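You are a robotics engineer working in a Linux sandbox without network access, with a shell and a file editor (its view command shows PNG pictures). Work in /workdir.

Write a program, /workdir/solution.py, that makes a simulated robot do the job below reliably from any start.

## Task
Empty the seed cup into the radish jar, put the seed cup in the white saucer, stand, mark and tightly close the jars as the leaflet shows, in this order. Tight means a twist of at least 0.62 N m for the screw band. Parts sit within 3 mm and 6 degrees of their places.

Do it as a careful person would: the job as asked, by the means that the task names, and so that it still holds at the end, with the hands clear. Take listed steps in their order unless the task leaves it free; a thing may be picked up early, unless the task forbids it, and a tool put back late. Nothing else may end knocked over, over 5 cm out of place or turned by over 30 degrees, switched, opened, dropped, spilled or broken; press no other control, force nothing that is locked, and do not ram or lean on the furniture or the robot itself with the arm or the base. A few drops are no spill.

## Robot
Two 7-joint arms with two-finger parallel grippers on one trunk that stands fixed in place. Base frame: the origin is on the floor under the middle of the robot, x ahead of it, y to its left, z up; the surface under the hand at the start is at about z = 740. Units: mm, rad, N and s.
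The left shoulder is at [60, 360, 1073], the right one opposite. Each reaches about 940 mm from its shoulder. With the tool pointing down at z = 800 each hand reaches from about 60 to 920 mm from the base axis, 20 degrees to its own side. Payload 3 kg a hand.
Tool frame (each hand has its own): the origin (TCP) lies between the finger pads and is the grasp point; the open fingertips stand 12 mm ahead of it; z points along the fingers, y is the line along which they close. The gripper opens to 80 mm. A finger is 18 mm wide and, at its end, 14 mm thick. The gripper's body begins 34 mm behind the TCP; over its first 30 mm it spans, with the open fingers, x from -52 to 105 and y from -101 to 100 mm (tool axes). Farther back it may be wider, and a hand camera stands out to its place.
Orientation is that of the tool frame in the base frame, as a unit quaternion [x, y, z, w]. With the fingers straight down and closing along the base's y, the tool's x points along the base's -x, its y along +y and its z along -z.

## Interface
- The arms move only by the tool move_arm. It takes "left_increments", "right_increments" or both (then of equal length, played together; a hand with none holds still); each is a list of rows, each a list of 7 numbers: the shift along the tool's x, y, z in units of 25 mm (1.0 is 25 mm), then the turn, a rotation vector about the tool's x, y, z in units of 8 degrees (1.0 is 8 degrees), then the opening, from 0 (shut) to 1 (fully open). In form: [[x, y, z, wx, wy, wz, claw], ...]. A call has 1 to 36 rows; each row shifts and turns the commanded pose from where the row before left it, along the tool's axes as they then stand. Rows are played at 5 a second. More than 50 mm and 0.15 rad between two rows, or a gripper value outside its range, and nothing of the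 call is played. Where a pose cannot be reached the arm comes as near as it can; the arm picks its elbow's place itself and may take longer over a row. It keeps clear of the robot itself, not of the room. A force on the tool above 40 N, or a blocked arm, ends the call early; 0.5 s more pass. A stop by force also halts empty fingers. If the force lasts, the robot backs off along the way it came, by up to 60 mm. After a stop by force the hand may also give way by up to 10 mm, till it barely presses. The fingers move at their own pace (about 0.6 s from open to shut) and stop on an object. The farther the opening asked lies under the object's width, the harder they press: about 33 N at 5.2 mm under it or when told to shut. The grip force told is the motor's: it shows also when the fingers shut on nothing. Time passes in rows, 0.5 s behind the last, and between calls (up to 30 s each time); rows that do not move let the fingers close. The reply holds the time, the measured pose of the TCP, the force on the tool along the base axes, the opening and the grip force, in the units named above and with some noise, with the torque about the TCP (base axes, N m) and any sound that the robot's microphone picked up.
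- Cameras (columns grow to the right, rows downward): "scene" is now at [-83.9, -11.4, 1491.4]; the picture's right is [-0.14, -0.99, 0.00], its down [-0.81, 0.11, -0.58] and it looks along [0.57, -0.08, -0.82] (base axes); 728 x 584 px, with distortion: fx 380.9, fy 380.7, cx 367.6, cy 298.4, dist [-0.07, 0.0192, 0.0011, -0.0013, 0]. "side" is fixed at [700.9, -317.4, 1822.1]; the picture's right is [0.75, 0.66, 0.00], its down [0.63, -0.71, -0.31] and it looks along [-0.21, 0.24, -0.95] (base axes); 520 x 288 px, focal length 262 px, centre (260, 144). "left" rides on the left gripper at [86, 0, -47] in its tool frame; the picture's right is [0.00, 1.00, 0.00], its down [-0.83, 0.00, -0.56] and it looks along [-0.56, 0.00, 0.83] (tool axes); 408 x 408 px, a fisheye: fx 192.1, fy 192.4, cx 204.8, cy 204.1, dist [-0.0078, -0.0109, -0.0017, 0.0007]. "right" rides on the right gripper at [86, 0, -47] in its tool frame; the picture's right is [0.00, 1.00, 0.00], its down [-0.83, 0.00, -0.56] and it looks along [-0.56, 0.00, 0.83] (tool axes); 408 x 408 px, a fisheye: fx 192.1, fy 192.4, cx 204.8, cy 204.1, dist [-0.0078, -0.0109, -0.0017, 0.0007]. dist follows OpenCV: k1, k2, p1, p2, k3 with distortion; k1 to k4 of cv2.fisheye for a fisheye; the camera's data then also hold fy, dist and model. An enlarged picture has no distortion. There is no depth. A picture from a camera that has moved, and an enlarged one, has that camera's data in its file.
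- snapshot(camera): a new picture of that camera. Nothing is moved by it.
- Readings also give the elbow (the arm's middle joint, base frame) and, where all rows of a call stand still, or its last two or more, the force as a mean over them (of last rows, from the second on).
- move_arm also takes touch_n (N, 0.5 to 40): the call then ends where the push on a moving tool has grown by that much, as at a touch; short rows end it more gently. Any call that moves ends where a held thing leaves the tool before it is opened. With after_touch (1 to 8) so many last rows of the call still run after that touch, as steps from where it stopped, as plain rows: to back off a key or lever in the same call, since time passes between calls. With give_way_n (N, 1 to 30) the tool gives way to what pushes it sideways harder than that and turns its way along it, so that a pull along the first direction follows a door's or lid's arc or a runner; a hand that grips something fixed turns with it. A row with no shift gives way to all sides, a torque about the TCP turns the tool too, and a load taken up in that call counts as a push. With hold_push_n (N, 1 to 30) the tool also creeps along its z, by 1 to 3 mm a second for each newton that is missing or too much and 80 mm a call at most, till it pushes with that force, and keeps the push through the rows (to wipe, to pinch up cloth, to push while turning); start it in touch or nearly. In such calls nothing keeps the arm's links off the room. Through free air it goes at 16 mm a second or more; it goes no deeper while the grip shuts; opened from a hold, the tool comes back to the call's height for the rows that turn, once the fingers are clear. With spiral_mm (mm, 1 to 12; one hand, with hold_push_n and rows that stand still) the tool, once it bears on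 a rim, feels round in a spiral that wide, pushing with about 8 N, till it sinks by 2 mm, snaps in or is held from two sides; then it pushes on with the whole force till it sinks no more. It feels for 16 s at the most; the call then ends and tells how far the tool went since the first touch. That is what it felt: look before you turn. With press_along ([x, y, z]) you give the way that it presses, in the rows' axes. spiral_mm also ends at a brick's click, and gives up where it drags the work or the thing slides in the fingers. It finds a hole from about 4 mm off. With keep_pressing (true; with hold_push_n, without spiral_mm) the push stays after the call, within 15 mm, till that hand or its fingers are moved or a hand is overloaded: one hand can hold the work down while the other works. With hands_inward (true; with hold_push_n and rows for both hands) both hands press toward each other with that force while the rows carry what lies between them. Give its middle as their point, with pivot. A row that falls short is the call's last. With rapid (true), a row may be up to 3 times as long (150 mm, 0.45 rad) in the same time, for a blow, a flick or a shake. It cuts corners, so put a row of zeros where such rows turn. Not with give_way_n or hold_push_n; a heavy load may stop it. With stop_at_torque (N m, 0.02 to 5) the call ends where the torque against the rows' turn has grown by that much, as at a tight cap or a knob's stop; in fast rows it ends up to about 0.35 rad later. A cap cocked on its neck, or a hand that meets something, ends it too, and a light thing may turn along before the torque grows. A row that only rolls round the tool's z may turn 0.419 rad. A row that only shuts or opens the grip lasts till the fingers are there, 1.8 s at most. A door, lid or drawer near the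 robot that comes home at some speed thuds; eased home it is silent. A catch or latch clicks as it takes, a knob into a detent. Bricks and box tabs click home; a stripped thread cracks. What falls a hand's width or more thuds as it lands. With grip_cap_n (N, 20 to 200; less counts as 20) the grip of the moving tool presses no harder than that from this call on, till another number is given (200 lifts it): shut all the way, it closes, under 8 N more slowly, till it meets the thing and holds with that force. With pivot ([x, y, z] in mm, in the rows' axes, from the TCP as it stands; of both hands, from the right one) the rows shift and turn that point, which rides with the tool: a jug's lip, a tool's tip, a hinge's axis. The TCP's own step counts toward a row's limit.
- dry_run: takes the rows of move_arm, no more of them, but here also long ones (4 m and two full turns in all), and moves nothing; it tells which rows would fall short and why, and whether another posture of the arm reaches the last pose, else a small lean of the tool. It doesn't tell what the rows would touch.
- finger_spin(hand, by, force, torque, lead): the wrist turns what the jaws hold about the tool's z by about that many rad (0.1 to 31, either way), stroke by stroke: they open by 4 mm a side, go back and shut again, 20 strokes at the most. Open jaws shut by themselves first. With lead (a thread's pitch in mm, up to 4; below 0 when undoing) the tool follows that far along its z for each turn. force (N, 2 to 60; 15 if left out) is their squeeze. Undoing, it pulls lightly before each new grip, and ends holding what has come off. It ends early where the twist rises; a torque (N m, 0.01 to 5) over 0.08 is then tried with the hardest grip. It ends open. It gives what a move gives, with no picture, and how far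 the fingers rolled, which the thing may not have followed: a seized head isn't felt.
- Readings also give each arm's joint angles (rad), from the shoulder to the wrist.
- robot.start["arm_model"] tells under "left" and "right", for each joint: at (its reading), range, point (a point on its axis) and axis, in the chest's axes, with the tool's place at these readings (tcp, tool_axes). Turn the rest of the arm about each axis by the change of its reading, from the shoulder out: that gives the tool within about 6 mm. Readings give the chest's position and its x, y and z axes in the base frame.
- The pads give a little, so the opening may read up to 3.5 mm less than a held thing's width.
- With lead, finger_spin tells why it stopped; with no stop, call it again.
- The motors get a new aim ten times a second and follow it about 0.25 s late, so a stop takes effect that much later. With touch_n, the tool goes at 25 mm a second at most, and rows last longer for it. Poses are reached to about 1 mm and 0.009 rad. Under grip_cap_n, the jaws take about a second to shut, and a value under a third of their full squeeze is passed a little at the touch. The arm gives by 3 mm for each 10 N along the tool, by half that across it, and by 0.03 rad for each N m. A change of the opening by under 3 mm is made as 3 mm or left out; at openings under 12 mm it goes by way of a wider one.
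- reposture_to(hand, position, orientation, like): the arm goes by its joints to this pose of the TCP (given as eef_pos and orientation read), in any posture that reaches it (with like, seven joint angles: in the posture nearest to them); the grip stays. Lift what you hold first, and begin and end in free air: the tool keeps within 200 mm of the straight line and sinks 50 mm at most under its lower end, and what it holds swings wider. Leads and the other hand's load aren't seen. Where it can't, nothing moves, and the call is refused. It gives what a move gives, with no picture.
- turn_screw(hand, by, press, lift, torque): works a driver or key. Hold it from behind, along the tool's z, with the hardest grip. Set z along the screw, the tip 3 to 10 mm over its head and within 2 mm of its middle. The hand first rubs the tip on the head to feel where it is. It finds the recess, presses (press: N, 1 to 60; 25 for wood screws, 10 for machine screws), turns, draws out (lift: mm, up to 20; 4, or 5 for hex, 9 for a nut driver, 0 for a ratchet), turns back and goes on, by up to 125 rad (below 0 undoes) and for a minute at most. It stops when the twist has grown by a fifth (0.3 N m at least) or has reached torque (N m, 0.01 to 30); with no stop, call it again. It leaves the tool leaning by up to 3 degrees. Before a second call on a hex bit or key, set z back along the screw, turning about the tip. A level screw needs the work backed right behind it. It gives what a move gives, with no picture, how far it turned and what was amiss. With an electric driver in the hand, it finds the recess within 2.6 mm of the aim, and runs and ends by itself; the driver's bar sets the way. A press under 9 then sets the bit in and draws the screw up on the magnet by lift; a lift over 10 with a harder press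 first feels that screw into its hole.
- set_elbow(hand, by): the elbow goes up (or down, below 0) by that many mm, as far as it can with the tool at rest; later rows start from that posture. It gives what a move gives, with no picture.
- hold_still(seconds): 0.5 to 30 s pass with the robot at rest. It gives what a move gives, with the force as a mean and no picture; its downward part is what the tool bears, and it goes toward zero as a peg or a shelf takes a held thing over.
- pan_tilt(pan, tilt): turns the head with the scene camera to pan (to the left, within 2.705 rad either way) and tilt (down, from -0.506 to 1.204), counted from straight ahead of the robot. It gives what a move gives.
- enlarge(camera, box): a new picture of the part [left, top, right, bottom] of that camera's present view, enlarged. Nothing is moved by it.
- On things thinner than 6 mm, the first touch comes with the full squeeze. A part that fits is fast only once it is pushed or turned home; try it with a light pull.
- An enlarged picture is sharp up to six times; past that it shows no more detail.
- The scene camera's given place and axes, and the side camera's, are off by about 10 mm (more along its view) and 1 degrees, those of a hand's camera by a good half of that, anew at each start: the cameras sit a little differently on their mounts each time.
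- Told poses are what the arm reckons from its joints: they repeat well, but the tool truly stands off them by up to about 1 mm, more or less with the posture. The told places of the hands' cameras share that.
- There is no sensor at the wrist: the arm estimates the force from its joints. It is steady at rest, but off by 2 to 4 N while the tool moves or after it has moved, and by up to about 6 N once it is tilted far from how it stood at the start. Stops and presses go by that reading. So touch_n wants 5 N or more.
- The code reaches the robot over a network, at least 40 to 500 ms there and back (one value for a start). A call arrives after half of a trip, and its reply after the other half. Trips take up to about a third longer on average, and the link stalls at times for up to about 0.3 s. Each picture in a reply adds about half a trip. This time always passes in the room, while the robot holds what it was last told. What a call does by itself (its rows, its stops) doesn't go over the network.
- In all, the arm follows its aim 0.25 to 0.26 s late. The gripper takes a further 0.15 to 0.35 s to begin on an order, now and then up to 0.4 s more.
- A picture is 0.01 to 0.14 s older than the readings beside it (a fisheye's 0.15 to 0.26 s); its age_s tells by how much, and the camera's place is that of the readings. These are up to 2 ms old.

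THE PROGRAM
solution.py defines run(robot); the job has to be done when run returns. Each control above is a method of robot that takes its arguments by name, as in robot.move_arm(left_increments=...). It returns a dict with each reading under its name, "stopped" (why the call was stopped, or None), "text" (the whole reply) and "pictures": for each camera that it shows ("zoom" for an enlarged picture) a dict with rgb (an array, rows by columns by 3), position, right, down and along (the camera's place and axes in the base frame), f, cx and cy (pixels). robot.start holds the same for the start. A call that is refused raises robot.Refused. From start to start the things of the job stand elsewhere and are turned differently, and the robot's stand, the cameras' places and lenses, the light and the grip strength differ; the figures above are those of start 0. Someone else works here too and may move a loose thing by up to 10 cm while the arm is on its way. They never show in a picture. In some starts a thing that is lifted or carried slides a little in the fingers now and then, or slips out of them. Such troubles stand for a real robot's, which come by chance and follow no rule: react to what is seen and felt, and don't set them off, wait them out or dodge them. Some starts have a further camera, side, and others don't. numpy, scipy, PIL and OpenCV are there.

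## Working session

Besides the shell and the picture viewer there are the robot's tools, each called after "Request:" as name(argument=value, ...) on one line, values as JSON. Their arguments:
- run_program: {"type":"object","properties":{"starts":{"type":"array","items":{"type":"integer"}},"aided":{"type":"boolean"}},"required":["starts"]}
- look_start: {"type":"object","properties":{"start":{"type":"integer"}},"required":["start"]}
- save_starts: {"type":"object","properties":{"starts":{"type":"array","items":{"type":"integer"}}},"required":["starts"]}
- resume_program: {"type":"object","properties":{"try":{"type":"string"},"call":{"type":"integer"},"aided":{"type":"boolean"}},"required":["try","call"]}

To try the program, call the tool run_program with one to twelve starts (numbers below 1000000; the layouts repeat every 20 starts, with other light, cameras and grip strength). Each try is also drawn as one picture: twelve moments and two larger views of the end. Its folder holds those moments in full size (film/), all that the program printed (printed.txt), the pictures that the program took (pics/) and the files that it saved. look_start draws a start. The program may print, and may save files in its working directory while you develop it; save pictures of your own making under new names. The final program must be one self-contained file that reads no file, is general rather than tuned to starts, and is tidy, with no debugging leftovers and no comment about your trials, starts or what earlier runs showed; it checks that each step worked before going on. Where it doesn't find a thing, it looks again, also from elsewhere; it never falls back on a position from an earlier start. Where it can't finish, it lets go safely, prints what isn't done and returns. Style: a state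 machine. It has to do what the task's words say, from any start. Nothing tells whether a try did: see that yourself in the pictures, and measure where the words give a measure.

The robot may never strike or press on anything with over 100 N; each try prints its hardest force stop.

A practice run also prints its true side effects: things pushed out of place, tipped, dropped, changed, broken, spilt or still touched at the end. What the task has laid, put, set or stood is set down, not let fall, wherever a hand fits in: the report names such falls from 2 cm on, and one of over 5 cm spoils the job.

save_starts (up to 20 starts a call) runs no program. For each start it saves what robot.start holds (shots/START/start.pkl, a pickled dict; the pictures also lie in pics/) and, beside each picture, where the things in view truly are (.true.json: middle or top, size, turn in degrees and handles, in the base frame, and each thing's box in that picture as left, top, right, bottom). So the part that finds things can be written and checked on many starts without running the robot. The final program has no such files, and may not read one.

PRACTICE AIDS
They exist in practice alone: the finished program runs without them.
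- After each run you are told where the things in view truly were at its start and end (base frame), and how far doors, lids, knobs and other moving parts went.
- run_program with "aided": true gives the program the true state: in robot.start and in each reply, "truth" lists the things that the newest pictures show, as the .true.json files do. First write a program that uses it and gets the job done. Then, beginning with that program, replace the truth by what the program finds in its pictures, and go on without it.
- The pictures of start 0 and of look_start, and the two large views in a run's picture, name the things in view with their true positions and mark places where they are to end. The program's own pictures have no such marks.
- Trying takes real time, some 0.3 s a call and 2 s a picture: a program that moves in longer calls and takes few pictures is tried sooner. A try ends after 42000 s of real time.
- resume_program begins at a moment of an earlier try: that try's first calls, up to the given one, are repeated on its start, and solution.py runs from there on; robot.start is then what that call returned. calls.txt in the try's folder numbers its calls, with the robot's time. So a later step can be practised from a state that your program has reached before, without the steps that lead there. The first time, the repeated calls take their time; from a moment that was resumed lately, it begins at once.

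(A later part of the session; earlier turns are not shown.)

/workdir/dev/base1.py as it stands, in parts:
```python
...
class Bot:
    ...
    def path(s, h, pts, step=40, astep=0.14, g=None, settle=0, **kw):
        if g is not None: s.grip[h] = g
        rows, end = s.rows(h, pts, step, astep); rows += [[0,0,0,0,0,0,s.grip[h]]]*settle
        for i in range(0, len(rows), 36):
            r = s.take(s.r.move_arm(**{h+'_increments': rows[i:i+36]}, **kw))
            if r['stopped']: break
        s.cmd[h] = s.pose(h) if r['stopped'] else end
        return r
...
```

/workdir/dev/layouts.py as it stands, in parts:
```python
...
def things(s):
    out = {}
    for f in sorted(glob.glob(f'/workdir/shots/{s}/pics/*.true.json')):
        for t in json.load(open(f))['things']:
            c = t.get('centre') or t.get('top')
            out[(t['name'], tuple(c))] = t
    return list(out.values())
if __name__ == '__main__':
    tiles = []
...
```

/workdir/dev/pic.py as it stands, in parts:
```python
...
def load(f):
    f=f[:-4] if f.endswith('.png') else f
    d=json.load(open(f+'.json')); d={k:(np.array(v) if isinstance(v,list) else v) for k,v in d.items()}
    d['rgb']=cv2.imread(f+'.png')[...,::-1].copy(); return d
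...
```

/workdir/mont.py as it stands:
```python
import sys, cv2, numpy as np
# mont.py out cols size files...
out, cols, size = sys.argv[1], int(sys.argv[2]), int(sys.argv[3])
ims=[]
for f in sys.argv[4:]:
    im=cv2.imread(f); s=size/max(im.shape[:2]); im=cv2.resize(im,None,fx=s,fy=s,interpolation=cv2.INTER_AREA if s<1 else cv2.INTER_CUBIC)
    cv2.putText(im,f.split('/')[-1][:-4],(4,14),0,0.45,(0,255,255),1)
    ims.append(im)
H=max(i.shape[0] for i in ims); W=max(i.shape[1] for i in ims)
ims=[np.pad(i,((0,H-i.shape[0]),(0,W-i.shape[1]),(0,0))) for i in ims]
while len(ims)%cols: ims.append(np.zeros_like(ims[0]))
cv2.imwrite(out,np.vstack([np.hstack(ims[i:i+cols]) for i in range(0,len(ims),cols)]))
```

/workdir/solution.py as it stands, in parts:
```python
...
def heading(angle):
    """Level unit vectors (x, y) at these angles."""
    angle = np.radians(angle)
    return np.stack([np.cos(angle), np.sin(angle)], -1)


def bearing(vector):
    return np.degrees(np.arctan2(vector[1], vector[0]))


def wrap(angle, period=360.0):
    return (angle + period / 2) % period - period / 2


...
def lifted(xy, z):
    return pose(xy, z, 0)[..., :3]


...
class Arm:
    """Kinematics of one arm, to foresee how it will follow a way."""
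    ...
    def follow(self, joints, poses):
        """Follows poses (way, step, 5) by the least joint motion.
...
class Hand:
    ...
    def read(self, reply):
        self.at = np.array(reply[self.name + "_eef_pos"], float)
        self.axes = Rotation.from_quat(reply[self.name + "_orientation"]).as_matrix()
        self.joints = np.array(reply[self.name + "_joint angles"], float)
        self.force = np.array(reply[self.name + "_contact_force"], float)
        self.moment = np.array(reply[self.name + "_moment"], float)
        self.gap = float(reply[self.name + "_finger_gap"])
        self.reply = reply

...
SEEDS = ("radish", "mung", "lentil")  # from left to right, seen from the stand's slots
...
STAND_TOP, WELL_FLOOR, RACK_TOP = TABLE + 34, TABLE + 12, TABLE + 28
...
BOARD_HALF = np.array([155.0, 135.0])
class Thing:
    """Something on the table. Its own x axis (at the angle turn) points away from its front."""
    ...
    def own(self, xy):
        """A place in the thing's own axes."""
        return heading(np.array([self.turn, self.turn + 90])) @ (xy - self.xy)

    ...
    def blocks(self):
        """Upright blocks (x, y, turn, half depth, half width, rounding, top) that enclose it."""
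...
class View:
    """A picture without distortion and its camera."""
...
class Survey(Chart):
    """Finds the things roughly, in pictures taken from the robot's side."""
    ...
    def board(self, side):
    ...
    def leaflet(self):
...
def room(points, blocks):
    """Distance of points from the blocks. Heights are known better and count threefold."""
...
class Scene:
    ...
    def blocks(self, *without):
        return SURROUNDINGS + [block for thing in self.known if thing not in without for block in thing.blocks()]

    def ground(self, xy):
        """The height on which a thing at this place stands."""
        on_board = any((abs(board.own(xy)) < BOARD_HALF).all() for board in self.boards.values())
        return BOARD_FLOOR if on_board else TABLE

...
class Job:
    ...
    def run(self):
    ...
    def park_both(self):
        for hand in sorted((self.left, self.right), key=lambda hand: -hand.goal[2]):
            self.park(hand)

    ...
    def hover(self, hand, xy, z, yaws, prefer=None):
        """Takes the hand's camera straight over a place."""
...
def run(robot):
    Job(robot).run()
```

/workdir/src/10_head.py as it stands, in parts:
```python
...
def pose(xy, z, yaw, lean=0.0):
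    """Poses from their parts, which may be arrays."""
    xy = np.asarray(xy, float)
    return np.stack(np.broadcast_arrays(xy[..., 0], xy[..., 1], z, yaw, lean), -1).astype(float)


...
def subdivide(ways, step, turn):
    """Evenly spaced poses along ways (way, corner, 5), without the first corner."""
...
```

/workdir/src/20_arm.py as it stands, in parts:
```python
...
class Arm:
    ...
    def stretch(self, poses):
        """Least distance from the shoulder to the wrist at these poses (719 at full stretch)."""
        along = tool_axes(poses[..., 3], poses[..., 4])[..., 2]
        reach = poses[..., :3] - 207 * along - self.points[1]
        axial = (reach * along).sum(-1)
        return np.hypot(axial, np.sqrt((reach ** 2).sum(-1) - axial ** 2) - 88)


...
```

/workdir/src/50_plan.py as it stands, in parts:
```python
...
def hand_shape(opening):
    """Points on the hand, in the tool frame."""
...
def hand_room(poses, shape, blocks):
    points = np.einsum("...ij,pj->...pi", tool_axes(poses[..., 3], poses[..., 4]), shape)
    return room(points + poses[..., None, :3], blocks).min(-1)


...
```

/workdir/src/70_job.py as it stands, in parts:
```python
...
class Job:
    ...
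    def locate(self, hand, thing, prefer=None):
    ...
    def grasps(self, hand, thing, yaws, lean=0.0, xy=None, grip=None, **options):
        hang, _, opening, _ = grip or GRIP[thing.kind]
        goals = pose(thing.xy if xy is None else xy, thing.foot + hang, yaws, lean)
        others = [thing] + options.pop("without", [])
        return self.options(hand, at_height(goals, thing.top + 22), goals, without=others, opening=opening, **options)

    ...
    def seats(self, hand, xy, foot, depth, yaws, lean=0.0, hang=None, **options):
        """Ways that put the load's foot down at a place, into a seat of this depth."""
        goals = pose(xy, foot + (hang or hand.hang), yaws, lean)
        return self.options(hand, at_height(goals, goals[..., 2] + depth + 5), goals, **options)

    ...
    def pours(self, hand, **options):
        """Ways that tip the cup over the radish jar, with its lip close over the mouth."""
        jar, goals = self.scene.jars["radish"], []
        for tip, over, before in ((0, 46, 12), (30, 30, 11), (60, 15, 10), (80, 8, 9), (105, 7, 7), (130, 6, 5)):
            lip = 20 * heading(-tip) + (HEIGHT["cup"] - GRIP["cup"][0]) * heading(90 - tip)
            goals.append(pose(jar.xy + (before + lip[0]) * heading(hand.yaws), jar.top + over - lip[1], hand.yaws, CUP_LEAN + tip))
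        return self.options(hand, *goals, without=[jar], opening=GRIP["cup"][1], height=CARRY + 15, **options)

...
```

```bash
    def ready_stand(self):
        stand = self.scene.stand
        self.locate_stand(self.right if stand.xy[1] < -30 else self.left)
        if self.workable(stand):
            return
        for place, _ in zip(self.stand_places(), range(12)):
            swing = wrap(place.turn - stand.turn)
            for hand in (self.left, self.right):
                for left in (43, -43):
                    yaws = stand.turn + np.arange(-360, 361, 180)
                    for pick in self.grasps(hand, stand, yaws, xy=stand.spot(14, left)):
                        ways = self.seats(hand, place.spot(14, left), TABLE, 5, pick[0][-1, 3] + swing, hang=GRIP["stand"][0],
                                          after=pick, without=[stand], opening=GRIP["stand"][2])
                        for way, _ in ways:
                            self.take(hand, stand, pick[0], GRIP["stand"])
                            self.put(hand, way, feel=False)
                            self.let_go(hand, place.xy, TABLE, spare=14)
                            stand.turn = place.turn
                            self.locate_stand(hand)
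                            if not self.workable(stand):
                                raise Trouble("the stand is not within reach yet")
                            return
        raise Trouble("there is no way to bring the stand within reach")

    def stand_jar(self, seed):
        hand, stand, jar = self.left, self.scene.stand, self.scene.jars[seed]
        yaws, leans = (grid.ravel() for grid in np.meshgrid(hand.yaws, [0.0]))
        self.fetch(hand, jar, yaws, leans, cost=abs(leans) / 8)
        xy, _, _ = self.measure(hand, "well", stand.well(seed), STAND_TOP, within=12)
        self.deliver(hand, xy, WELL_FLOOR, STAND_TOP - WELL_FLOOR, hand.yaws)
        jar.built_in = True

    # ------------------------------------------------------------ screens, bands and markers

    def fit_screen(self, seed):
        hand, jar, screen = self.right, self.scene.jars[seed], self.scene.screens[seed]
        self.fetch(hand, screen, hand.yaws)
        self.locate(hand, jar)
        self.deliver(hand, jar.xy, JAR_TOP - 6, 6, hand.yaws, without=[jar])
        screen.built_in = True

    def fit_band(self, seed):
        hand, jar = self.right, self.scene.jars[seed]
        screen, band = self.scene.screens[seed], self.scene.bands[seed]
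        self.fetch(hand, band, hand.yaws)
        self.locate(hand, screen)
        self.deliver(hand, screen.xy, BAND_LOOSE, 13, hand.yaws, without=[jar, screen])
        band.built_in = True

    def lid_parts(self, seed):
        return [self.scene.jars[seed], self.scene.screens[seed]]

    def run_down_band(self, seed):
        """Turns the band down its thread until the jar turns along."""
        hand, band = self.right, self.scene.bands[seed]
        first = bearing(band.xy - hand.arm.points[1, :2]) + 175
        hand.opening = GRIP["band"][2]
        goal = pose(band.xy, band.top - 5, first)
        way = self.plan(hand, "the band", at_height(goal, band.top + 22), goal, without=[band, *self.lid_parts(seed)])
        self.travel(hand, way[1:-1])
        for stroke in range(3):
            if stroke:
                hand.roll(-240)
                hand.sync()
            hand.trim(at_height(goal, goal[2] - 2 * stroke))
            hand.jaws(0, grip_cap_n=200)
            if abs(hand.gap - GRIP["band"][1]) > 3:
                raise Trouble("the fingers are not on the band")
            hand.roll(5, rate=1, hold_push_n=9)
            before = hand.at[2]
            hand.roll(235, hold_push_n=9)
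            print("stroke", before, hand.at[2], hand.moment, hand.force)
            hand.jaws(GRIP["band"][2])
        hand.go(at_height(hand.goal, CARRY), step=20)
        hand.sync()
        band.foot = BAND_HOME

    def mark_jar(self, seed):
        hand, stand, marker = self.right, self.scene.stand, self.scene.markers[seed]
        self.fetch(hand, marker, np.array([0.0]), MARKER_LEAN)
        xy, turn, _ = self.measure(hand, "slot", stand.slot(seed), STAND_TOP, stand.turn + 1e-6, within=8)
        self.deliver(hand, xy, WELL_FLOOR, STAND_TOP - WELL_FLOOR, wrap(stand.turn - 60) + 60, MARKER_LEAN, margin=2.0)
        marker.turn, marker.built_in = stand.turn, True

    def tighten(self, seed):
        """Lifts the jar by its band, holds its body with the other hand, twists and stands it back."""
        top, holder = self.right, self.left
        band, parts = self.scene.bands[seed], self.lid_parts(seed)
        grip = (BAND_HOME + 16 - WELL_FLOOR, *GRIP["band"][1:])
        height = self.locate(top, band, STATION[3])
        print("band top", height)
        way, _ = next(self.grasps(top, band, top.yaws, grip=(16, *grip[1:]), without=parts, cost=abs(top.yaws - STATION[3]) / 60))
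        self.take(top, band, way, grip)
        top.go(at_height(top.goal, STATION[2]), step=25)
        top.trim(STATION)
        self.check_hold(top, top.width)
        along = heading(STATION[3] + 180)
        hold = pose(STATION[:2] - 4 * along, STATION[2] - 88, STATION[3] - 180, 90)
        before = hold - [*(90 * along), 0, 0, 0]
        holder.opening = 80
        holder.go(before, step=48, turn=8.3)
        holder.trim(hold - [*(35 * along), 0, 0, 0])
        if holder.move(hold, step=5, touch_n=8):
            raise Trouble("something is in the way of the fingers at the jar")
        holder.jaws(0, grip_cap_n=200)
        holder.rest()
        if abs(holder.gap - 56.5) > 3:
            raise Trouble("the fingers are not on the jar")
        top.rest()
        slack = top.moment[2], holder.moment[2]
        for _ in range(12):
            top.roll(2.5, rate=1.25)
            top.rest()
            holder.read(top.reply)
            twists = top.moment[2] - slack[0], slack[1] - holder.moment[2]
            print("twist", np.round(twists, 2), top.force, holder.force)
            if np.mean(twists) > AIM_TIGHT:
                break
        holder.jaws(80)
        holder.go(before, step=25)
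        self.deliver(top, band.xy, WELL_FLOOR, STAND_TOP - WELL_FLOOR, top.yaws, without=parts, height=STATION[2],
                     cost=abs(top.yaws - way[-1, 3]) / 30)
        band.foot = BAND_HOME

    # ------------------------------------------------------------ trouble

    def recover(self):
        for hand in (self.left, self.right):
            hand.rest()
            if hand.held and abs(hand.gap - hand.width) > 3:
                hand.held, hand.hang = None, 0.0
            if not hand.held and hand.opening == 0:
                hand.jaws(min(hand.gap + 14, 80))
        self.look_round()

    def give_up(self):
        pass


REST_JOINTS = np.array([0, -0.36, -0.09, 2.32, -0.03, 1.18, -1.11])


def run(robot):
    Job(robot).run()
E
python3 - <<'E'
s = open('/workdir/src/40_see.py').read()
s = s.replace('''    def __init__(self, view, xy, span):
        super().__init__([view], xy - span, xy + span, 0.4)''', '''    def __init__(self, view, xy, span, cell=0.4):
        super().__init__([view], xy - span, xy + span, cell)''')
open('/workdir/src/40_see.py','w').write(s)
s = open('/workdir/src/70_job.py').read()
s = s.replace("like=[0, -0.36, 0, 2.32, 0, 1.18, -np.radians(hand.home[3]) - 2.1 * (hand.side > 0)]", "like=REST_JOINTS.tolist()")
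open('/workdir/src/70_job.py','w').write(s)
E
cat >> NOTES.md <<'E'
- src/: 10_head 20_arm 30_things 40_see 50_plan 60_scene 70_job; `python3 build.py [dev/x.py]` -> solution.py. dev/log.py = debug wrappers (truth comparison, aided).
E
python3 build.py && python3 -c "import solution"
```

```text
(no output)
```

```bash
cd /workdir && cat > dev/mklay.py <<'E'
import sys, pickle; sys.path.insert(0,'/workdir'); sys.path.insert(0,'/workdir/dev')
from solution import *
import layouts
out = {}
for s in range(20):
    st = pickle.load(open(f'shots/{s}/start.pkl','rb')); p = dict(st['pictures']['scene'])
    K = np.array([[p['f'],0,p['cx']],[0,p['fy'],p['cy']],[0,0,1]]); p['rgb'] = cv2.undistort(p['rgb'], K, np.array(p['dist'], float))
    sv = Survey([View(p)]); T = layouts.things(s); by = lambda n: [t for t in T if t['name'] == n]
    stand = by('wooden jar stand')[0]; sc, xy, turn = sv.stand(); d = np.array(stand['centre'][:2]) - xy
    tt = stand['yaw'] + 90; tt = wrap(tt if abs(wrap(tt - turn)) < 90 else tt + 180)
    m = by('lentil marker')[0]; L = {'stand': (stand['centre'][:2], tt), 'band board': (np.array(m['centre'][:2]) - 100*heading(m['yaw']+90), m['yaw']+90)}
    b = sv.board(1); L['jar board'] = (b[1]+d, b[2]); l = sv.leaflet(); L['leaflet'] = (l[1]+d, l[2])
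    if by('jar board'): L['jar board'] = (by('jar board')[0]['centre'][:2], by('jar board')[0]['yaw']+90)
    L['saucer'] = by('cup saucer')[0]['top'][:2]; L['cup'] = by('seed cup')[0]['centre'][:2] if by('seed cup') else None
    L['jars'] = {k: by(k+' jar')[0]['centre'][:2] for k in SEEDS}; L['markers'] = {k: by(k+' marker')[0]['centre'][:2] for k in SEEDS}
    L['screens'] = [t['centre'][:2] for t in by('sprouting screen')]; L['bands'] = [t['centre'][:2] for t in by('screw band')]
    out[s] = L; print(s, round(sc,2), tt, round(turn), d, 'jb', round(b[0],2), b[1]+d, b[2], 'leaf', round(l[0],2), l[1]+d, l[2], L['cup'], len(L['screens']), len(L['bands']), flush=True)
pickle.dump(out, open('dev/lay.pkl','wb'))
E
python3 dev/mklay.py
```

```text
0 1.23 8.0 9 [ 29. -18.] jb 1.57 [657. 286.] 2.0 leaf 1.38 [853. -14.] 0.0 [577.0, 205.0] 3 3
1 1.36 104.0 104 [-1.  3.] jb 1.52 [595. 293.] -1.0 leaf 1.36 [787. -17.] -3.0 [541.0, 193.0] 3 3
2 1.23 1.0 2 [5. 0.] jb 1.32 [683. 288.] 0.0 leaf 1.22 [901.  -6.] -3.0 [563.0, 225.0] 3 3
3 1.67 -90.0 -89 [14.  1.] jb 1.34 [614. 287.] 3.0 leaf 1.37 [792.  -9.] 0.0 [545.0, 193.0] 3 3
4 1.37 63.0 65 [ 8. 12.] jb 1.54 [650. 370.] 1.0 leaf 1.29 [856.  64.] -3.0 [639.0, 268.0] 3 3
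5 1.68 -90.0 -90 [6. 5.] jb 1.61 [594. 299.] -1.0 leaf 1.43 [806. -21.] 3.0 [574.0, 101.0] 3 3
6 1.44 -3.0 -2 [  5. -26.] jb 1.53 [637. 296.] -8.0 leaf 1.42 [885. -30.] 9.0 [529.0, 53.0] 3 3
7 1.47 -39.0 -39 [ 23. -18.] jb 1.49 [617. 282.] -1.0 leaf 1.37 [835. -36.] 3.0 [585.0, 193.0] 3 3
8 1.34 96.0 97 [ 12. -21.] jb 1.44 [752. 343.] 1.0 leaf 1.09 [956.  43.] -3.0 [590.0, 159.0] 3 3
9 1.53 5.0 4 [ 6. 18.] jb 1.33 [620. 352.] -1.0 leaf 1.26 [862.  32.] 3.0 [539.0, 325.0] 3 3
10 1.16 26.0 26 [31. -7.] jb 1.3 [703. 281.] 2.0 leaf 1.2 [893. -15.] 0.0 [655.0, 190.0] 3 3
11 1.47 -16.0 -17 [-19.   3.] jb 1.3 [601. 303.] 0.0 leaf 1.41 [813. -21.] 3.0 [549.0, 269.0] 3 3
12 1.54 5.0 6 [22.  5.] jb 1.47 [602. 345.] 3.0 leaf 1.44 [792.  37.] 0.0 [523.0, 266.0] 3 3
13 1.31 63.0 62 [26. 22.] jb 1.32 [748. 362.] 0.0 leaf 1.19 [978.  56.] -3.0 [674.0, 258.0] 3 3
14 1.42 82.0 82 [ -1. -18.] jb 1.46 [647. 348.] -1.0 leaf 1.25 [837.  38.] -3.0 [607.0, 176.0] 3 3
15 1.55 88.0 89 [  4. -16.] jb 1.38 [588. 300.] 2.0 leaf 1.43 [820.  -4.] -3.0 [462.0, 130.0] 3 3
16 1.64 -4.0 -5 [27.  8.] jb 1.38 [667. 338.] 1.0 leaf 1.19 [889.  44.] -6.0 [533.0, 291.0] 3 3
17 1.42 -4.0 -4 [-24.  21.] jb 1.48 [642. 345.] -1.0 leaf 1.32 [876.  33.] 3.0 [505.0, 43.0] 3 3
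18 1.28 -1.0 0 [-4. -1.] jb 1.6 [744. 343.] 0.0 leaf 1.2 [944.  37.] 3.0 [621.0, 259.0] 3 3
19 1.64 -113.0 -113 [0. 7.] jb 1.62 [592. 245.] 0.0 leaf 1.38 [812. -61.] -6.0 [531.0, 210.0] 3 3
```

```bash
cd /workdir && cat > dev/fake.py <<'E'
"""Kinematic stand-in: checks planning only. usage: fake.py layouts [jitter seed]"""
import sys, pickle, time, io, contextlib; sys.path.insert(0,'/workdir')
import solution as S
from solution import *
LAY = pickle.load(open('/workdir/dev/lay.pkl','rb'))
class Fake:
    class Refused(Exception): pass
    def __init__(s, n):
        s.start = pickle.load(open(f'/workdir/shots/{n}/start.pkl','rb')); s.t = 0; s.calls = 0; s.spare = 9; s.tw = 0
        s.arm = {h: Arm(s.start, h) for h in ('left','right')}; s.q = {h: np.array(s.start[h+'_joint angles']) for h in s.arm}
        s.cmd = {h: (np.array(s.start[h+'_eef_pos']), Rotation.from_quat(s.start[h+'_orientation']).as_matrix()) for h in s.arm}; s.gap = dict(left=80., right=80.); s.width = {}
    def reply(s):
        r = dict(stopped=None, text=''); s.calls += 1
        for h in s.arm:
            p, R = s.cmd[h]; r.update({h+'_eef_pos': p, h+'_orientation': Rotation.from_matrix(R).as_quat(), h+'_joint angles': s.q[h], h+'_contact_force': [0,0,0], h+'_moment': [0,0,s.tw*(1 if h=='right' else -1)], h+'_finger_gap': s.gap[h]})
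        return r
    def move_arm(s, left_increments=None, right_increments=None, **kw):
        for h, rows in (('left', left_increments), ('right', right_increments)):
            if not rows: continue
            assert len(rows) <= 36; p, R = s.cmd[h]; P = []
            for r in rows:
                r = np.array(r); a = np.linalg.norm(r[3:6])*np.radians(8)
                assert np.linalg.norm(r[:3])*25 <= 50 and (a <= 0.15 or (a <= 0.419 and not r[[0,1,2,3,4]].any())), r
                p = p + R @ r[:3]*25; R = R @ Rotation.from_rotvec(r[3:6]*8, degrees=True).as_matrix()
                P.append([*p, bearing(R[:,1])-90, np.degrees(np.arctan2(-R[2,0], -R[2,2]))])
                if s.gap['left'] == 56.5: s.tw += r[5]*0.8
            tr, _, miss = s.arm[h].follow(s.q[h], np.array([P])); s.q[h] = tr[0,-1]; s.cmd[h] = (p, R); s.t += len(rows)*0.2+0.7
            sp = np.minimum(tr-s.arm[h].limits[:,0], s.arm[h].limits[:,1]-tr)
            if sp.min() < 0.08 or miss.max() > 5: print('   LIMIT', s.state, h, np.round(P[-1]), sp.min((0,1)).round(2), miss.max().round())
            s.gap[h] = rows[-1][6]*80 if rows[-1][6] else s.width.get(h, 56.5)
            if rows[-1][6]: s.width.pop(h, None)
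        return s.reply()
    def reposture_to(s, hand, position, orientation, like):
        s.cmd[hand] = (np.array(position), Rotation.from_quat(orientation).as_matrix()); R = s.cmd[hand][1]
        s.q[hand] = s.arm[hand].follow(np.array(like), np.array([[[*position, bearing(R[:,1])-90, 0]]*5]))[0][0,-1]; s.t += 2; return s.reply()
    def hold_still(s, seconds): s.t += seconds; return s.reply()
def jitter(L, seed):
    import copy; L = copy.deepcopy(L); rng = np.random.default_rng(seed)
    items = [(L,'cup',20), (L,'saucer',47)] + [(L['jars'],k,29) for k in SEEDS] + [(L['screens'],k,25) for k in range(3)] + [(L['bands'],k,28) for k in range(3)]
    for d, k, r in [items[i] for i in rng.permutation(len(items))[:6]]:
        for _ in range(50):
            xy = np.array(d[k]) + rng.uniform(30,100)*heading(rng.uniform(0,360)); st = Thing('stand', *L['stand']); ok = room(lifted(xy[None], 741), st.blocks() + Thing('leaflet', *L['leaflet']).blocks()[:1] + Thing('band board', *L['band board']).blocks()[-1:]).min() > r+12
            ok &= all(np.linalg.norm(xy-e[j]) > r+q+12 for e, j, q in items if (e is not d or j != k)) and xy[0] > L['band board'][0][0]-165
            for b in ('jar board', 'band board'):
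                o = (abs(Thing(b, *L[b]).own(xy)) - BOARD_HALF).max(); ok &= abs(o) > r-2
            if ok: d[k] = xy; break
    return L
class FakeJob(Job):
    def look_round(s):
        s.park_both(); sc, L = s.scene, s.L
        if sc.known: return
        sc.boards = {1: Thing('jar board', *L['jar board']), -1: Thing('band board', *L['band board'])}; sc.leaflet = Thing('leaflet', *L['leaflet']); sc.stand = Thing('stand', *L['stand'])
        sc.known += [*sc.boards.values(), sc.leaflet, sc.stand]
        for t, xy in [(sc.saucer, L['saucer']), (sc.cup, L['cup'])] + [x for k, n in enumerate(SEEDS) for x in ((sc.jars[n], L['jars'][n]), (sc.markers[n], L['markers'][n]), (sc.screens[n], L['screens'][k]), (sc.bands[n], L['bands'][k]))]:
            t.xy = np.array(xy, float); t.foot = sc.ground(t.xy); t.turn = L['band board'][1] if t.kind == 'marker' else 0.; sc.known.append(t)
    def calibrate(s, hand): pass
    def measure(s, hand, kind, xy, z, turn=None, prefer=None, within=20.):
        s.hover(hand, xy, z, hand.yaws, prefer); return xy, turn, z
    def locate_stand(s, hand): s.hover(hand, s.scene.stand.xy, STAND_TOP+100, hand.yaws)
    def take(s, hand, thing, way, grip):
        s.robot.width[hand.name] = grip[1]; s.notes.append(f'{thing}:{way[-1,3]:.0f}' + (f'/{way[-1,4]:.0f}' if way[-1,4] else '')); super().take(hand, thing, way, grip)
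def trial(n, seed=None):
    r = Fake(n); j = FakeJob(r); j.L = LAY[n] if seed is None else jitter(LAY[n], seed*100+n); j.scene.hand_view = lambda *a: None; j.notes = []; t0 = time.time()
    def wrapped(name, f):
        def g(): r.state = name; f()
        return g
    j.states = [(a, wrapped(a, b)) for a, b in j.states]
    out = io.StringIO()
    with contextlib.redirect_stdout(out): j.run()
    lines = [l[:130] for l in dict.fromkeys(out.getvalue().split('\n')) if l.startswith(('Try', 'Done', '   LIMIT'))]
    st = j.scene.stand; print(n, f'{r.t:.0f}s {r.calls} calls cpu {time.time()-t0:.0f}', 'stand', j.L['stand'], '->', st.xy.round(), round(st.turn), j.notes[:2], *lines, flush=True)
if __name__ == '__main__':
    for n in eval(sys.argv[1]): trial(n, int(sys.argv[2]) if len(sys.argv) > 2 else None)
E
export OMP_NUM_THREADS=1 OPENBLAS_NUM_THREADS=1; (python3 dev/fake.py "range(10)" > /tmp/a.txt 2>&1 &  python3 dev/fake.py "range(10,20)" > /tmp/b.txt 2>&1; wait); cat /tmp/a.txt /tmp/b.txt | cut -c1-420
```

```text
0 108s 51 calls cpu 1 stand ([697.0, -4.0], 8.0) -> [697.  -4.] 8 ['cup:120/-50', 'cup:120/-50'] Trying to empty the seed cup into the radish jar: the left fingers are 56 mm apart, not on the cup
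1 109s 51 calls cpu 1 stand ([615.0, -37.0], 104.0) -> [615. -37.] 104 ['cup:120/-50', 'cup:120/-50'] Trying to empty the seed cup into the radish jar: the left fingers are 56 mm apart, not on the cup
2 102s 52 calls cpu 1 stand ([617.0, 8.0], 1.0) -> [617.   8.] 1 ['cup:-180/-50', 'cup:-180/-50'] Trying to empty the seed cup into the radish jar: the left fingers are 56 mm apart, not on the cup
3 92s 52 calls cpu 1 stand ([572.0, 3.0], -90.0) -> [572.   3.] -90 ['cup:-120/-50', 'cup:-120/-50'] Trying to empty the seed cup into the radish jar: the left fingers are 56 mm apart, not on the cup
4 48s 27 calls cpu 1 stand ([620.0, 46.0], 63.0) -> [620.  46.] 63 [] Trying to empty the seed cup into the radish jar: there is no room to take the cup for pouring
5 86s 51 calls cpu 1 stand ([556.0, -97.0], -90.0) -> [556. -97.] -90 ['cup:-60/-50', 'cup:-60/-50'] Trying to empty the seed cup into the radish jar: the left fingers are 56 mm apart, not on the cup
6 92s 52 calls cpu 1 stand ([683.0, -16.0], -3.0) -> [683. -16.] -3 ['cup:-120/-50', 'cup:-120/-50'] Trying to empty the seed cup into the radish jar: the left fingers are 56 mm apart, not on the cup
7 97s 52 calls cpu 1 stand ([601.0, -6.0], -39.0) -> [601.  -6.] -39 ['cup:-165/-50', 'cup:-165/-50'] Trying to empty the seed cup into the radish jar: the left fingers are 56 mm apart, not on the cup
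8 54s 28 calls cpu 1 stand ([794.0, 59.0], 96.0) -> [794.  59.] 96 [] Trying to empty the seed cup into the radish jar: there is no room to take the cup for pouring
9 93s 51 calls cpu 1 stand ([676.0, 48.0], 5.0) -> [676.  48.] 5 ['cup:-120/-50', 'cup:-120/-50'] Trying to empty the seed cup into the radish jar: the left fingers are 56 mm apart, not on the cup
10 51s 28 calls cpu 1 stand ([709.0, -9.0], 26.0) -> [709.  -9.] 26 [] Trying to empty the seed cup into the radish jar: there is no room to take the cup for pouring
11 96s 51 calls cpu 1 stand ([643.0, -5.0], -16.0) -> [643.  -5.] -16 ['cup:-165/-50', 'cup:-165/-50'] Trying to empty the seed cup into the radish jar: the left fingers are 56 mm apart, not on the cup
12 112s 51 calls cpu 1 stand ([614.0, 45.0], 5.0) -> [614.  45.] 5 ['cup:135/-50', 'cup:135/-50'] Trying to empty the seed cup into the radish jar: the left fingers are 56 mm apart, not on the cup
13 49s 27 calls cpu 2 stand ([776.0, 0.0], 63.0) -> [776.   0.] 63 [] Trying to empty the seed cup into the radish jar: there is no room to take the cup for pouring
14 51s 28 calls cpu 0 stand ([613.0, 60.0], 82.0) -> [613.  60.] 82 [] Trying to empty the seed cup into the radish jar: there is no room to take the cup for pouring
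15 105s 52 calls cpu 1 stand ([552.0, -12.0], 88.0) -> [552. -12.] 88 ['cup:75/-50', 'cup:75/-50'] Trying to empty the seed cup into the radish jar: the left fingers are 56 mm apart, not on the cup
16 89s 52 calls cpu 1 stand ([705.0, 46.0], -4.0) -> [705.  46.] -4 ['cup:-60/-50', 'cup:-60/-50'] Trying to empty the seed cup into the radish jar: the left fingers are 56 mm apart, not on the cup
17 88s 52 calls cpu 1 stand ([712.0, 35.0], -4.0) -> [712.  35.] -4 ['cup:-60/-50', 'cup:-60/-50'] Trying to empty the seed cup into the radish jar: the left fingers are 56 mm apart, not on the cup
18 107s 51 calls cpu 1 stand ([728.0, 39.0], -1.0) -> [728.  39.] -1 ['cup:105/-50', 'cup:105/-50'] Trying to empty the seed cup into the radish jar: the left fingers are 56 mm apart, not on the cup
19 49s 28 calls cpu 0 stand ([598.0, -81.0], -113.0) -> [598. -81.] -113 [] Trying to empty the seed cup into the radish jar: there is no room to take the cup for pouring
```

```bash
cd /workdir && sed -i "s/            if rows\[-1\]\[6\]: s.width.pop(h, None)//; s/s.width.get(h, 56.5)/(56.5 if P[-1][4] > 88 else s.width[h])/; s/s.robot.width\[hand.name\] = grip\[1\]/s.robot.width[hand.name] = grip[1]/" dev/fake.py && sed -i "s/        hand.opening = GRIP\[\"band\"\]\[2\]/        hand.opening = GRIP[\"band\"][2]/" src/70_job.py && cat > dev/t5.py <<'E'
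import sys; sys.path.insert(0,'/workdir/dev')
from fake import *
np.set_printoptions(precision=0, suppress=True, linewidth=220)
for n in (4, 8, 10, 13, 14, 19, 2):
    r = Fake(n); j = FakeJob(r); j.L = LAY[n]; j.notes = []; r.state = ''; j.look_round(); h = j.left; cup = j.scene.cup
    j.locate(h, cup); g = pose(cup.xy, cup.foot+24, h.yaws, -50)
    if n == 4: print('yaws ', h.yaws)
    print(n, 'room', hand_room(g, hand_shape(54), j.scene.blocks(cup)), 'vertical', hand_room(pose(cup.xy, cup.foot+24, h.yaws[:24]), hand_shape(54), j.scene.blocks(cup)).max())
    picks = list(j.grasps(h, cup, h.yaws, -50)); print('   picks', [int(w[-1,3]) for w, _ in picks])
    print('   pours from hover', [int(w[-1,3]) for w, _ in j.pours(h)], [[int(w[-1,3]) for w, _ in j.pours(h, after=p)] for p in picks[:4]])
    print('   saucer', [int(w[-1,3]) for w, _ in j.seats(h, j.scene.saucer.xy, 750, 2, h.yaws, -50, hang=24, without=[j.scene.saucer, cup], opening=48)])
E
python3 dev/t5.py
```

```text
yaws  [-270. -255. -240. -225. -210. -195. -180. -165. -150. -135. -120. -105.  -90.  -75.  -60.  -45.  -30.  -15.    0.   15.   30.   45.   60.   75.   90.  105.  120.  135.  150.]
4 room [-25. -22. -22. -19. -27. -24. -23. -24. -22. -18. -25. -20.   3.  12. -13. -20. -24. -23. -24. -24. -23. -22. -21. -24. -25. -22. -22. -19. -27.] vertical 9.352632
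   picks [-75]
   pours from hover [] [[]]
   saucer [75, 90, 105, 120, 135, 150, 60]
8 room [  9.   7.  21.  20.  13.   8.  -4. -23. -28. -28. -23. -21. -19. -18. -23. -20. -24. -25. -21.   0.   0.   7.   7.   7.   9.   7.  21.  20.  13.] vertical 14.174067
   picks [120, 135, 90, 45, 60, 75, 105]
   pours from hover [] [[], [], [], []]
   saucer [-90, -105, -120, -135, -150, 150, 135, -165, -75]
10 room [ -7.  11.  18.  16.  16.  16.  10.  10.  10.  10.   4.   0.   0.  -5. -14. -25. -26. -15. -15. -15. -21. -24. -22. -13.  -7.  11.  18.  16.  16.] vertical 24.0
   picks [120, 135, -135, -150, -165, 105, 150, -180]
   pours from hover [] [[], [], [], []]
   saucer [-135, -150, 150, -165, -120, 135]
13 room [ -4.   1.   5.  16.  16.  16.  16.   7. -16. -26. -22. -23. -24. -25. -29. -26. -23. -23. -22. -25. -21. -23. -16.  -8.  -4.   1.   5.  16.  16.] vertical 10.39401
   picks [135, 150, -165, 120]
   pours from hover [] [[], [], [], []]
   saucer [-120, -135, -150, 105, 120, 135, 150, -165]
14 room [-22. -25. -25. -25. -25. -21. -21. -25. -22.  -0.   0.   0.   0.   0.   0.   0.   0.   0.   0.   0.   0. -22. -25. -22. -22. -25. -25. -25. -25.] vertical 25.671747
   picks []
   pours from hover [75] []
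   saucer [135, 150, 120]
19 room [-23.  -9.  -8.  -8.   6.   6.   3.  -8. -23. -20. -11.  -8.  -7. -17. -27. -23. -27. -19. -27. -24. -25. -18. -19. -20. -23.  -9.  -8.  -8.   6.] vertical 18.154884
   picks []
   pours from hover [-75, -60, -90] []
   saucer [-135, -150, 75, 90, 105, 120, -165, 135, 150]
2 room [ -0.   5.  16.  16.  16.  24.  27.  10.  10.  10.  10.   0.   4.   1.   2.  10.   2.  -4. -16. -21. -26. -13.   2.   4.  -0.   5.  16.  16.  16.] vertical 24.0
   picks [-180, 120, -45, 135, -120, -135, -150, -165, 150]
   pours from hover [-75, 60] [[-75], [60, 75], [-75, 60, 75], [60, 75]]
   saucer [-135, -120, -150, 90, 105, 120, 135, 150, -165, 75]
```

```bash
cd /workdir && cat > dev/t5.py <<'E'
import sys; sys.path.insert(0,'/workdir/dev')
from fake import *
np.set_printoptions(precision=0, suppress=True, linewidth=220)
def diag(arm, joints, ways, costs, shape, blocks, margin=5):
    poses = subdivide(ways, 25, 8); track, links, miss = arm.follow(joints, poses)
    sp = np.minimum(track - arm.limits[:, 0], arm.limits[:, 1] - track).min(1); f = lambda v: ' '.join(f'{x:4.0f}' for x in v)
    forearm = links[:, :, :1] + np.linspace(0, 0.6, 4)[:, None] * np.diff(links, axis=2); forearm = forearm[..., None, :] + 60 * np.vstack([np.eye(3), -np.eye(3)])
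    for k, v in dict(yaw=ways[:,-1,3], stretch=arm.stretch(ways).max(1), clear=hand_room(poses[:,5:], shape, blocks).min(1), spare=100*sp.min(1), which=sp.argmin(1)+1, jump=100*np.abs(np.diff(track, axis=1)).max((1, 2)), arm=room(forearm, blocks).min((1,2,3))).items(): print(f'{k:8}', f(v))
    return iter([])
for n in (2, 10):
    r = Fake(n); j = FakeJob(r); j.L = LAY[n]; j.notes = []; r.state = ''; j.look_round(); h = j.left; cup = j.scene.cup
    j.locate(h, cup); pick = next(j.grasps(h, cup, h.yaws, -50)); print(n, pick[0][-1], j.scene.jars['radish'].xy)
    keep = S.rank_ways; S.rank_ways = diag; j.grasps(h, cup, h.yaws, -50); print(); j.pours(h, after=pick); S.rank_ways = keep
E
python3 dev/t5.py
```

```text
2 [ 563.  225.  770. -180.  -50.] [730. 297.]
yaw      -270 -255 -240 -225 -210 -195 -180 -165 -150 -135 -120 -105  -90  -75  -60  -45  -30  -15    0   15   30   45   60   75   90  105  120  135  150
stretch   501  501  501  501  501  501  501  501  501  501  501  501  520  556  587  611  626  631  626  611  587  556  520  501  501  501  501  501  501
clear      -0    5   16   16   16   24   27   10   10   10   10    0    4    1    2   10    2   -4  -16  -21  -26  -13    2    4   -0    5   16   16   16
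spare     -79  -61 -101 -119  -83  -27   12   53   59   65   75   87   96   96   90   85   81   80   81   84   89   95   96   88   75   65   59   53   16
which       6    5    5    5    5    5    5    5    4    4    4    4    4    4    2    2    2    2    2    2    2    2    4    4    4    4    4    5    5
jump       30   54   49   42   35   27   21   16   12    8    6    5    5    4    4    4    4    5    5    6    7    8    9   10   11   12   16   22   29
arm        60   60   60   60   60   60   60   60   60   60   60   60   60   60   60   60   60   60   60   60   60   60   60   60   60   60   60   60   60

yaw      -270 -255 -240 -225 -210 -195 -180 -165 -150 -135 -120 -105  -90  -75  -60  -45  -30  -15    0   15   30   45   60   75   90  105  120  135  150
stretch   656  710  761  805  840  860  863  847  816  774  725  671  633  682  726  763  790  805  807  796  772  738  695  647  656  710  761  805  840
clear      -8  -25  -27   -4   17   35   37   31   14   -7  -28  -27   -8   13   30   38   33   33   33   33   33   36   32   14   -8  -25  -27   -4   17
spare    -396 -388 -367 -351 -350 -272 -287   14   12   14   12   14   14   14 -117    9 -129 -130  -66   -7 -128  -56 -107  -12    5    5   -9  -29  -60
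which       5    5    5    5    5    6    6    5    2    5    2    5    5    5    4    4    4    4    6    6    4    7    4    7    7    7    7    7    7
jump       12   15   40   39   52   90   90   66   33   35   37   13   12   12   31   45   35   47   44   41   37   48   43   30   22   23   39   39   41
arm        60   60   60   60   60   -5   60   60   60   60   60   60   60   60   60   60    6    0   49   60   33   60   60   60   60   60   60   60   60
10 [655. 190. 770. 120. -50.] [779. 291.]
yaw      -270 -255 -240 -225 -210 -195 -180 -165 -150 -135 -120 -105  -90  -75  -60  -45  -30  -15    0   15   30   45   60   75   90  105  120  135  150
stretch   598  598  598  598  598  598  598  598  598  598  598  598  615  652  683  708  723  728  722  705  680  647  610  598  598  598  598  598  598
clear      -7   11   18   16   16   16   10   10   10   10    4    0    0   -5  -14  -25  -26  -15  -15  -15  -21  -24  -22  -13   -7   11   18   16   16
spare     -74  -39  -44  -43  -44  -17   22   70   90   96   93   87   79   69   58   44   27   15   25   46   59   70   80   88   95   97   89   62   26
which       7    7    6    5    5    5    5    5    4    4    2    2    2    2    2    2    2    2    2    2    2    2    2    2    2    4    4    5    5
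jump       24   29   16   52   43   37   27   19   12    8    6    4    4    4    4    5   11   30   11    6    7    7    8    9   10   11   15   20   28
arm        60   60   60   60   60   60   60   60   60   60   60   60   60   60   60   60   60   60   60   60   60   60   60   60   60   60   60   60   60

yaw      -270 -255 -240 -225 -210 -195 -180 -165 -150 -135 -120 -105  -90  -75  -60  -45  -30  -15    0   15   30   45   60   75   90  105  120  135  150
stretch   702  757  809  853  888  910  912  896  864  821  771  717  681  730  775  812  840  855  857  845  821  786  743  694  702  757  809  853  888
clear     -27  -22   -1    0    0    0    7   27   33   20    2  -19  -28  -21    0    0    0    0   15   31   33   21    3  -18  -27  -22   -1    0    0
spare    -215 -219 -133 -133 -134 -339 -286   21   13 -110  -91   11  -64  -80   12 -108   -9  -37  -38  -97  -67  -48  -27   17   17   -3   -9  -39  -64
which       5    5    4    4    4    6    6    4    4    4    4    4    4    4    4    4    2    6    6    7    7    7    7    2    2    2    7    7    7
jump       52   51   38   35   46   90   82   77   34   38   43   37   37   46   53   49   56   46   52   75   42   43   34   10    9   35   41   40   46
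arm         1   -4   45   57   60   60   60   60   60   60   60   60   60   60   60   60   60   60   60   60   60   60   60   60   60   60   60   60   60
```

```bash
cd /workdir
ls runs/007_start0/pics/*zoom.png; python3 mont.py pics/m.png 2 640 $(ls runs/007_start0/pics/*zoom.png | sed -n '1p;3p')
```

```text
runs/007_start0/pics/004_zoom.png
runs/007_start0/pics/005_zoom.png
runs/007_start0/pics/007_zoom.png
runs/007_start0/pics/008_zoom.png
```

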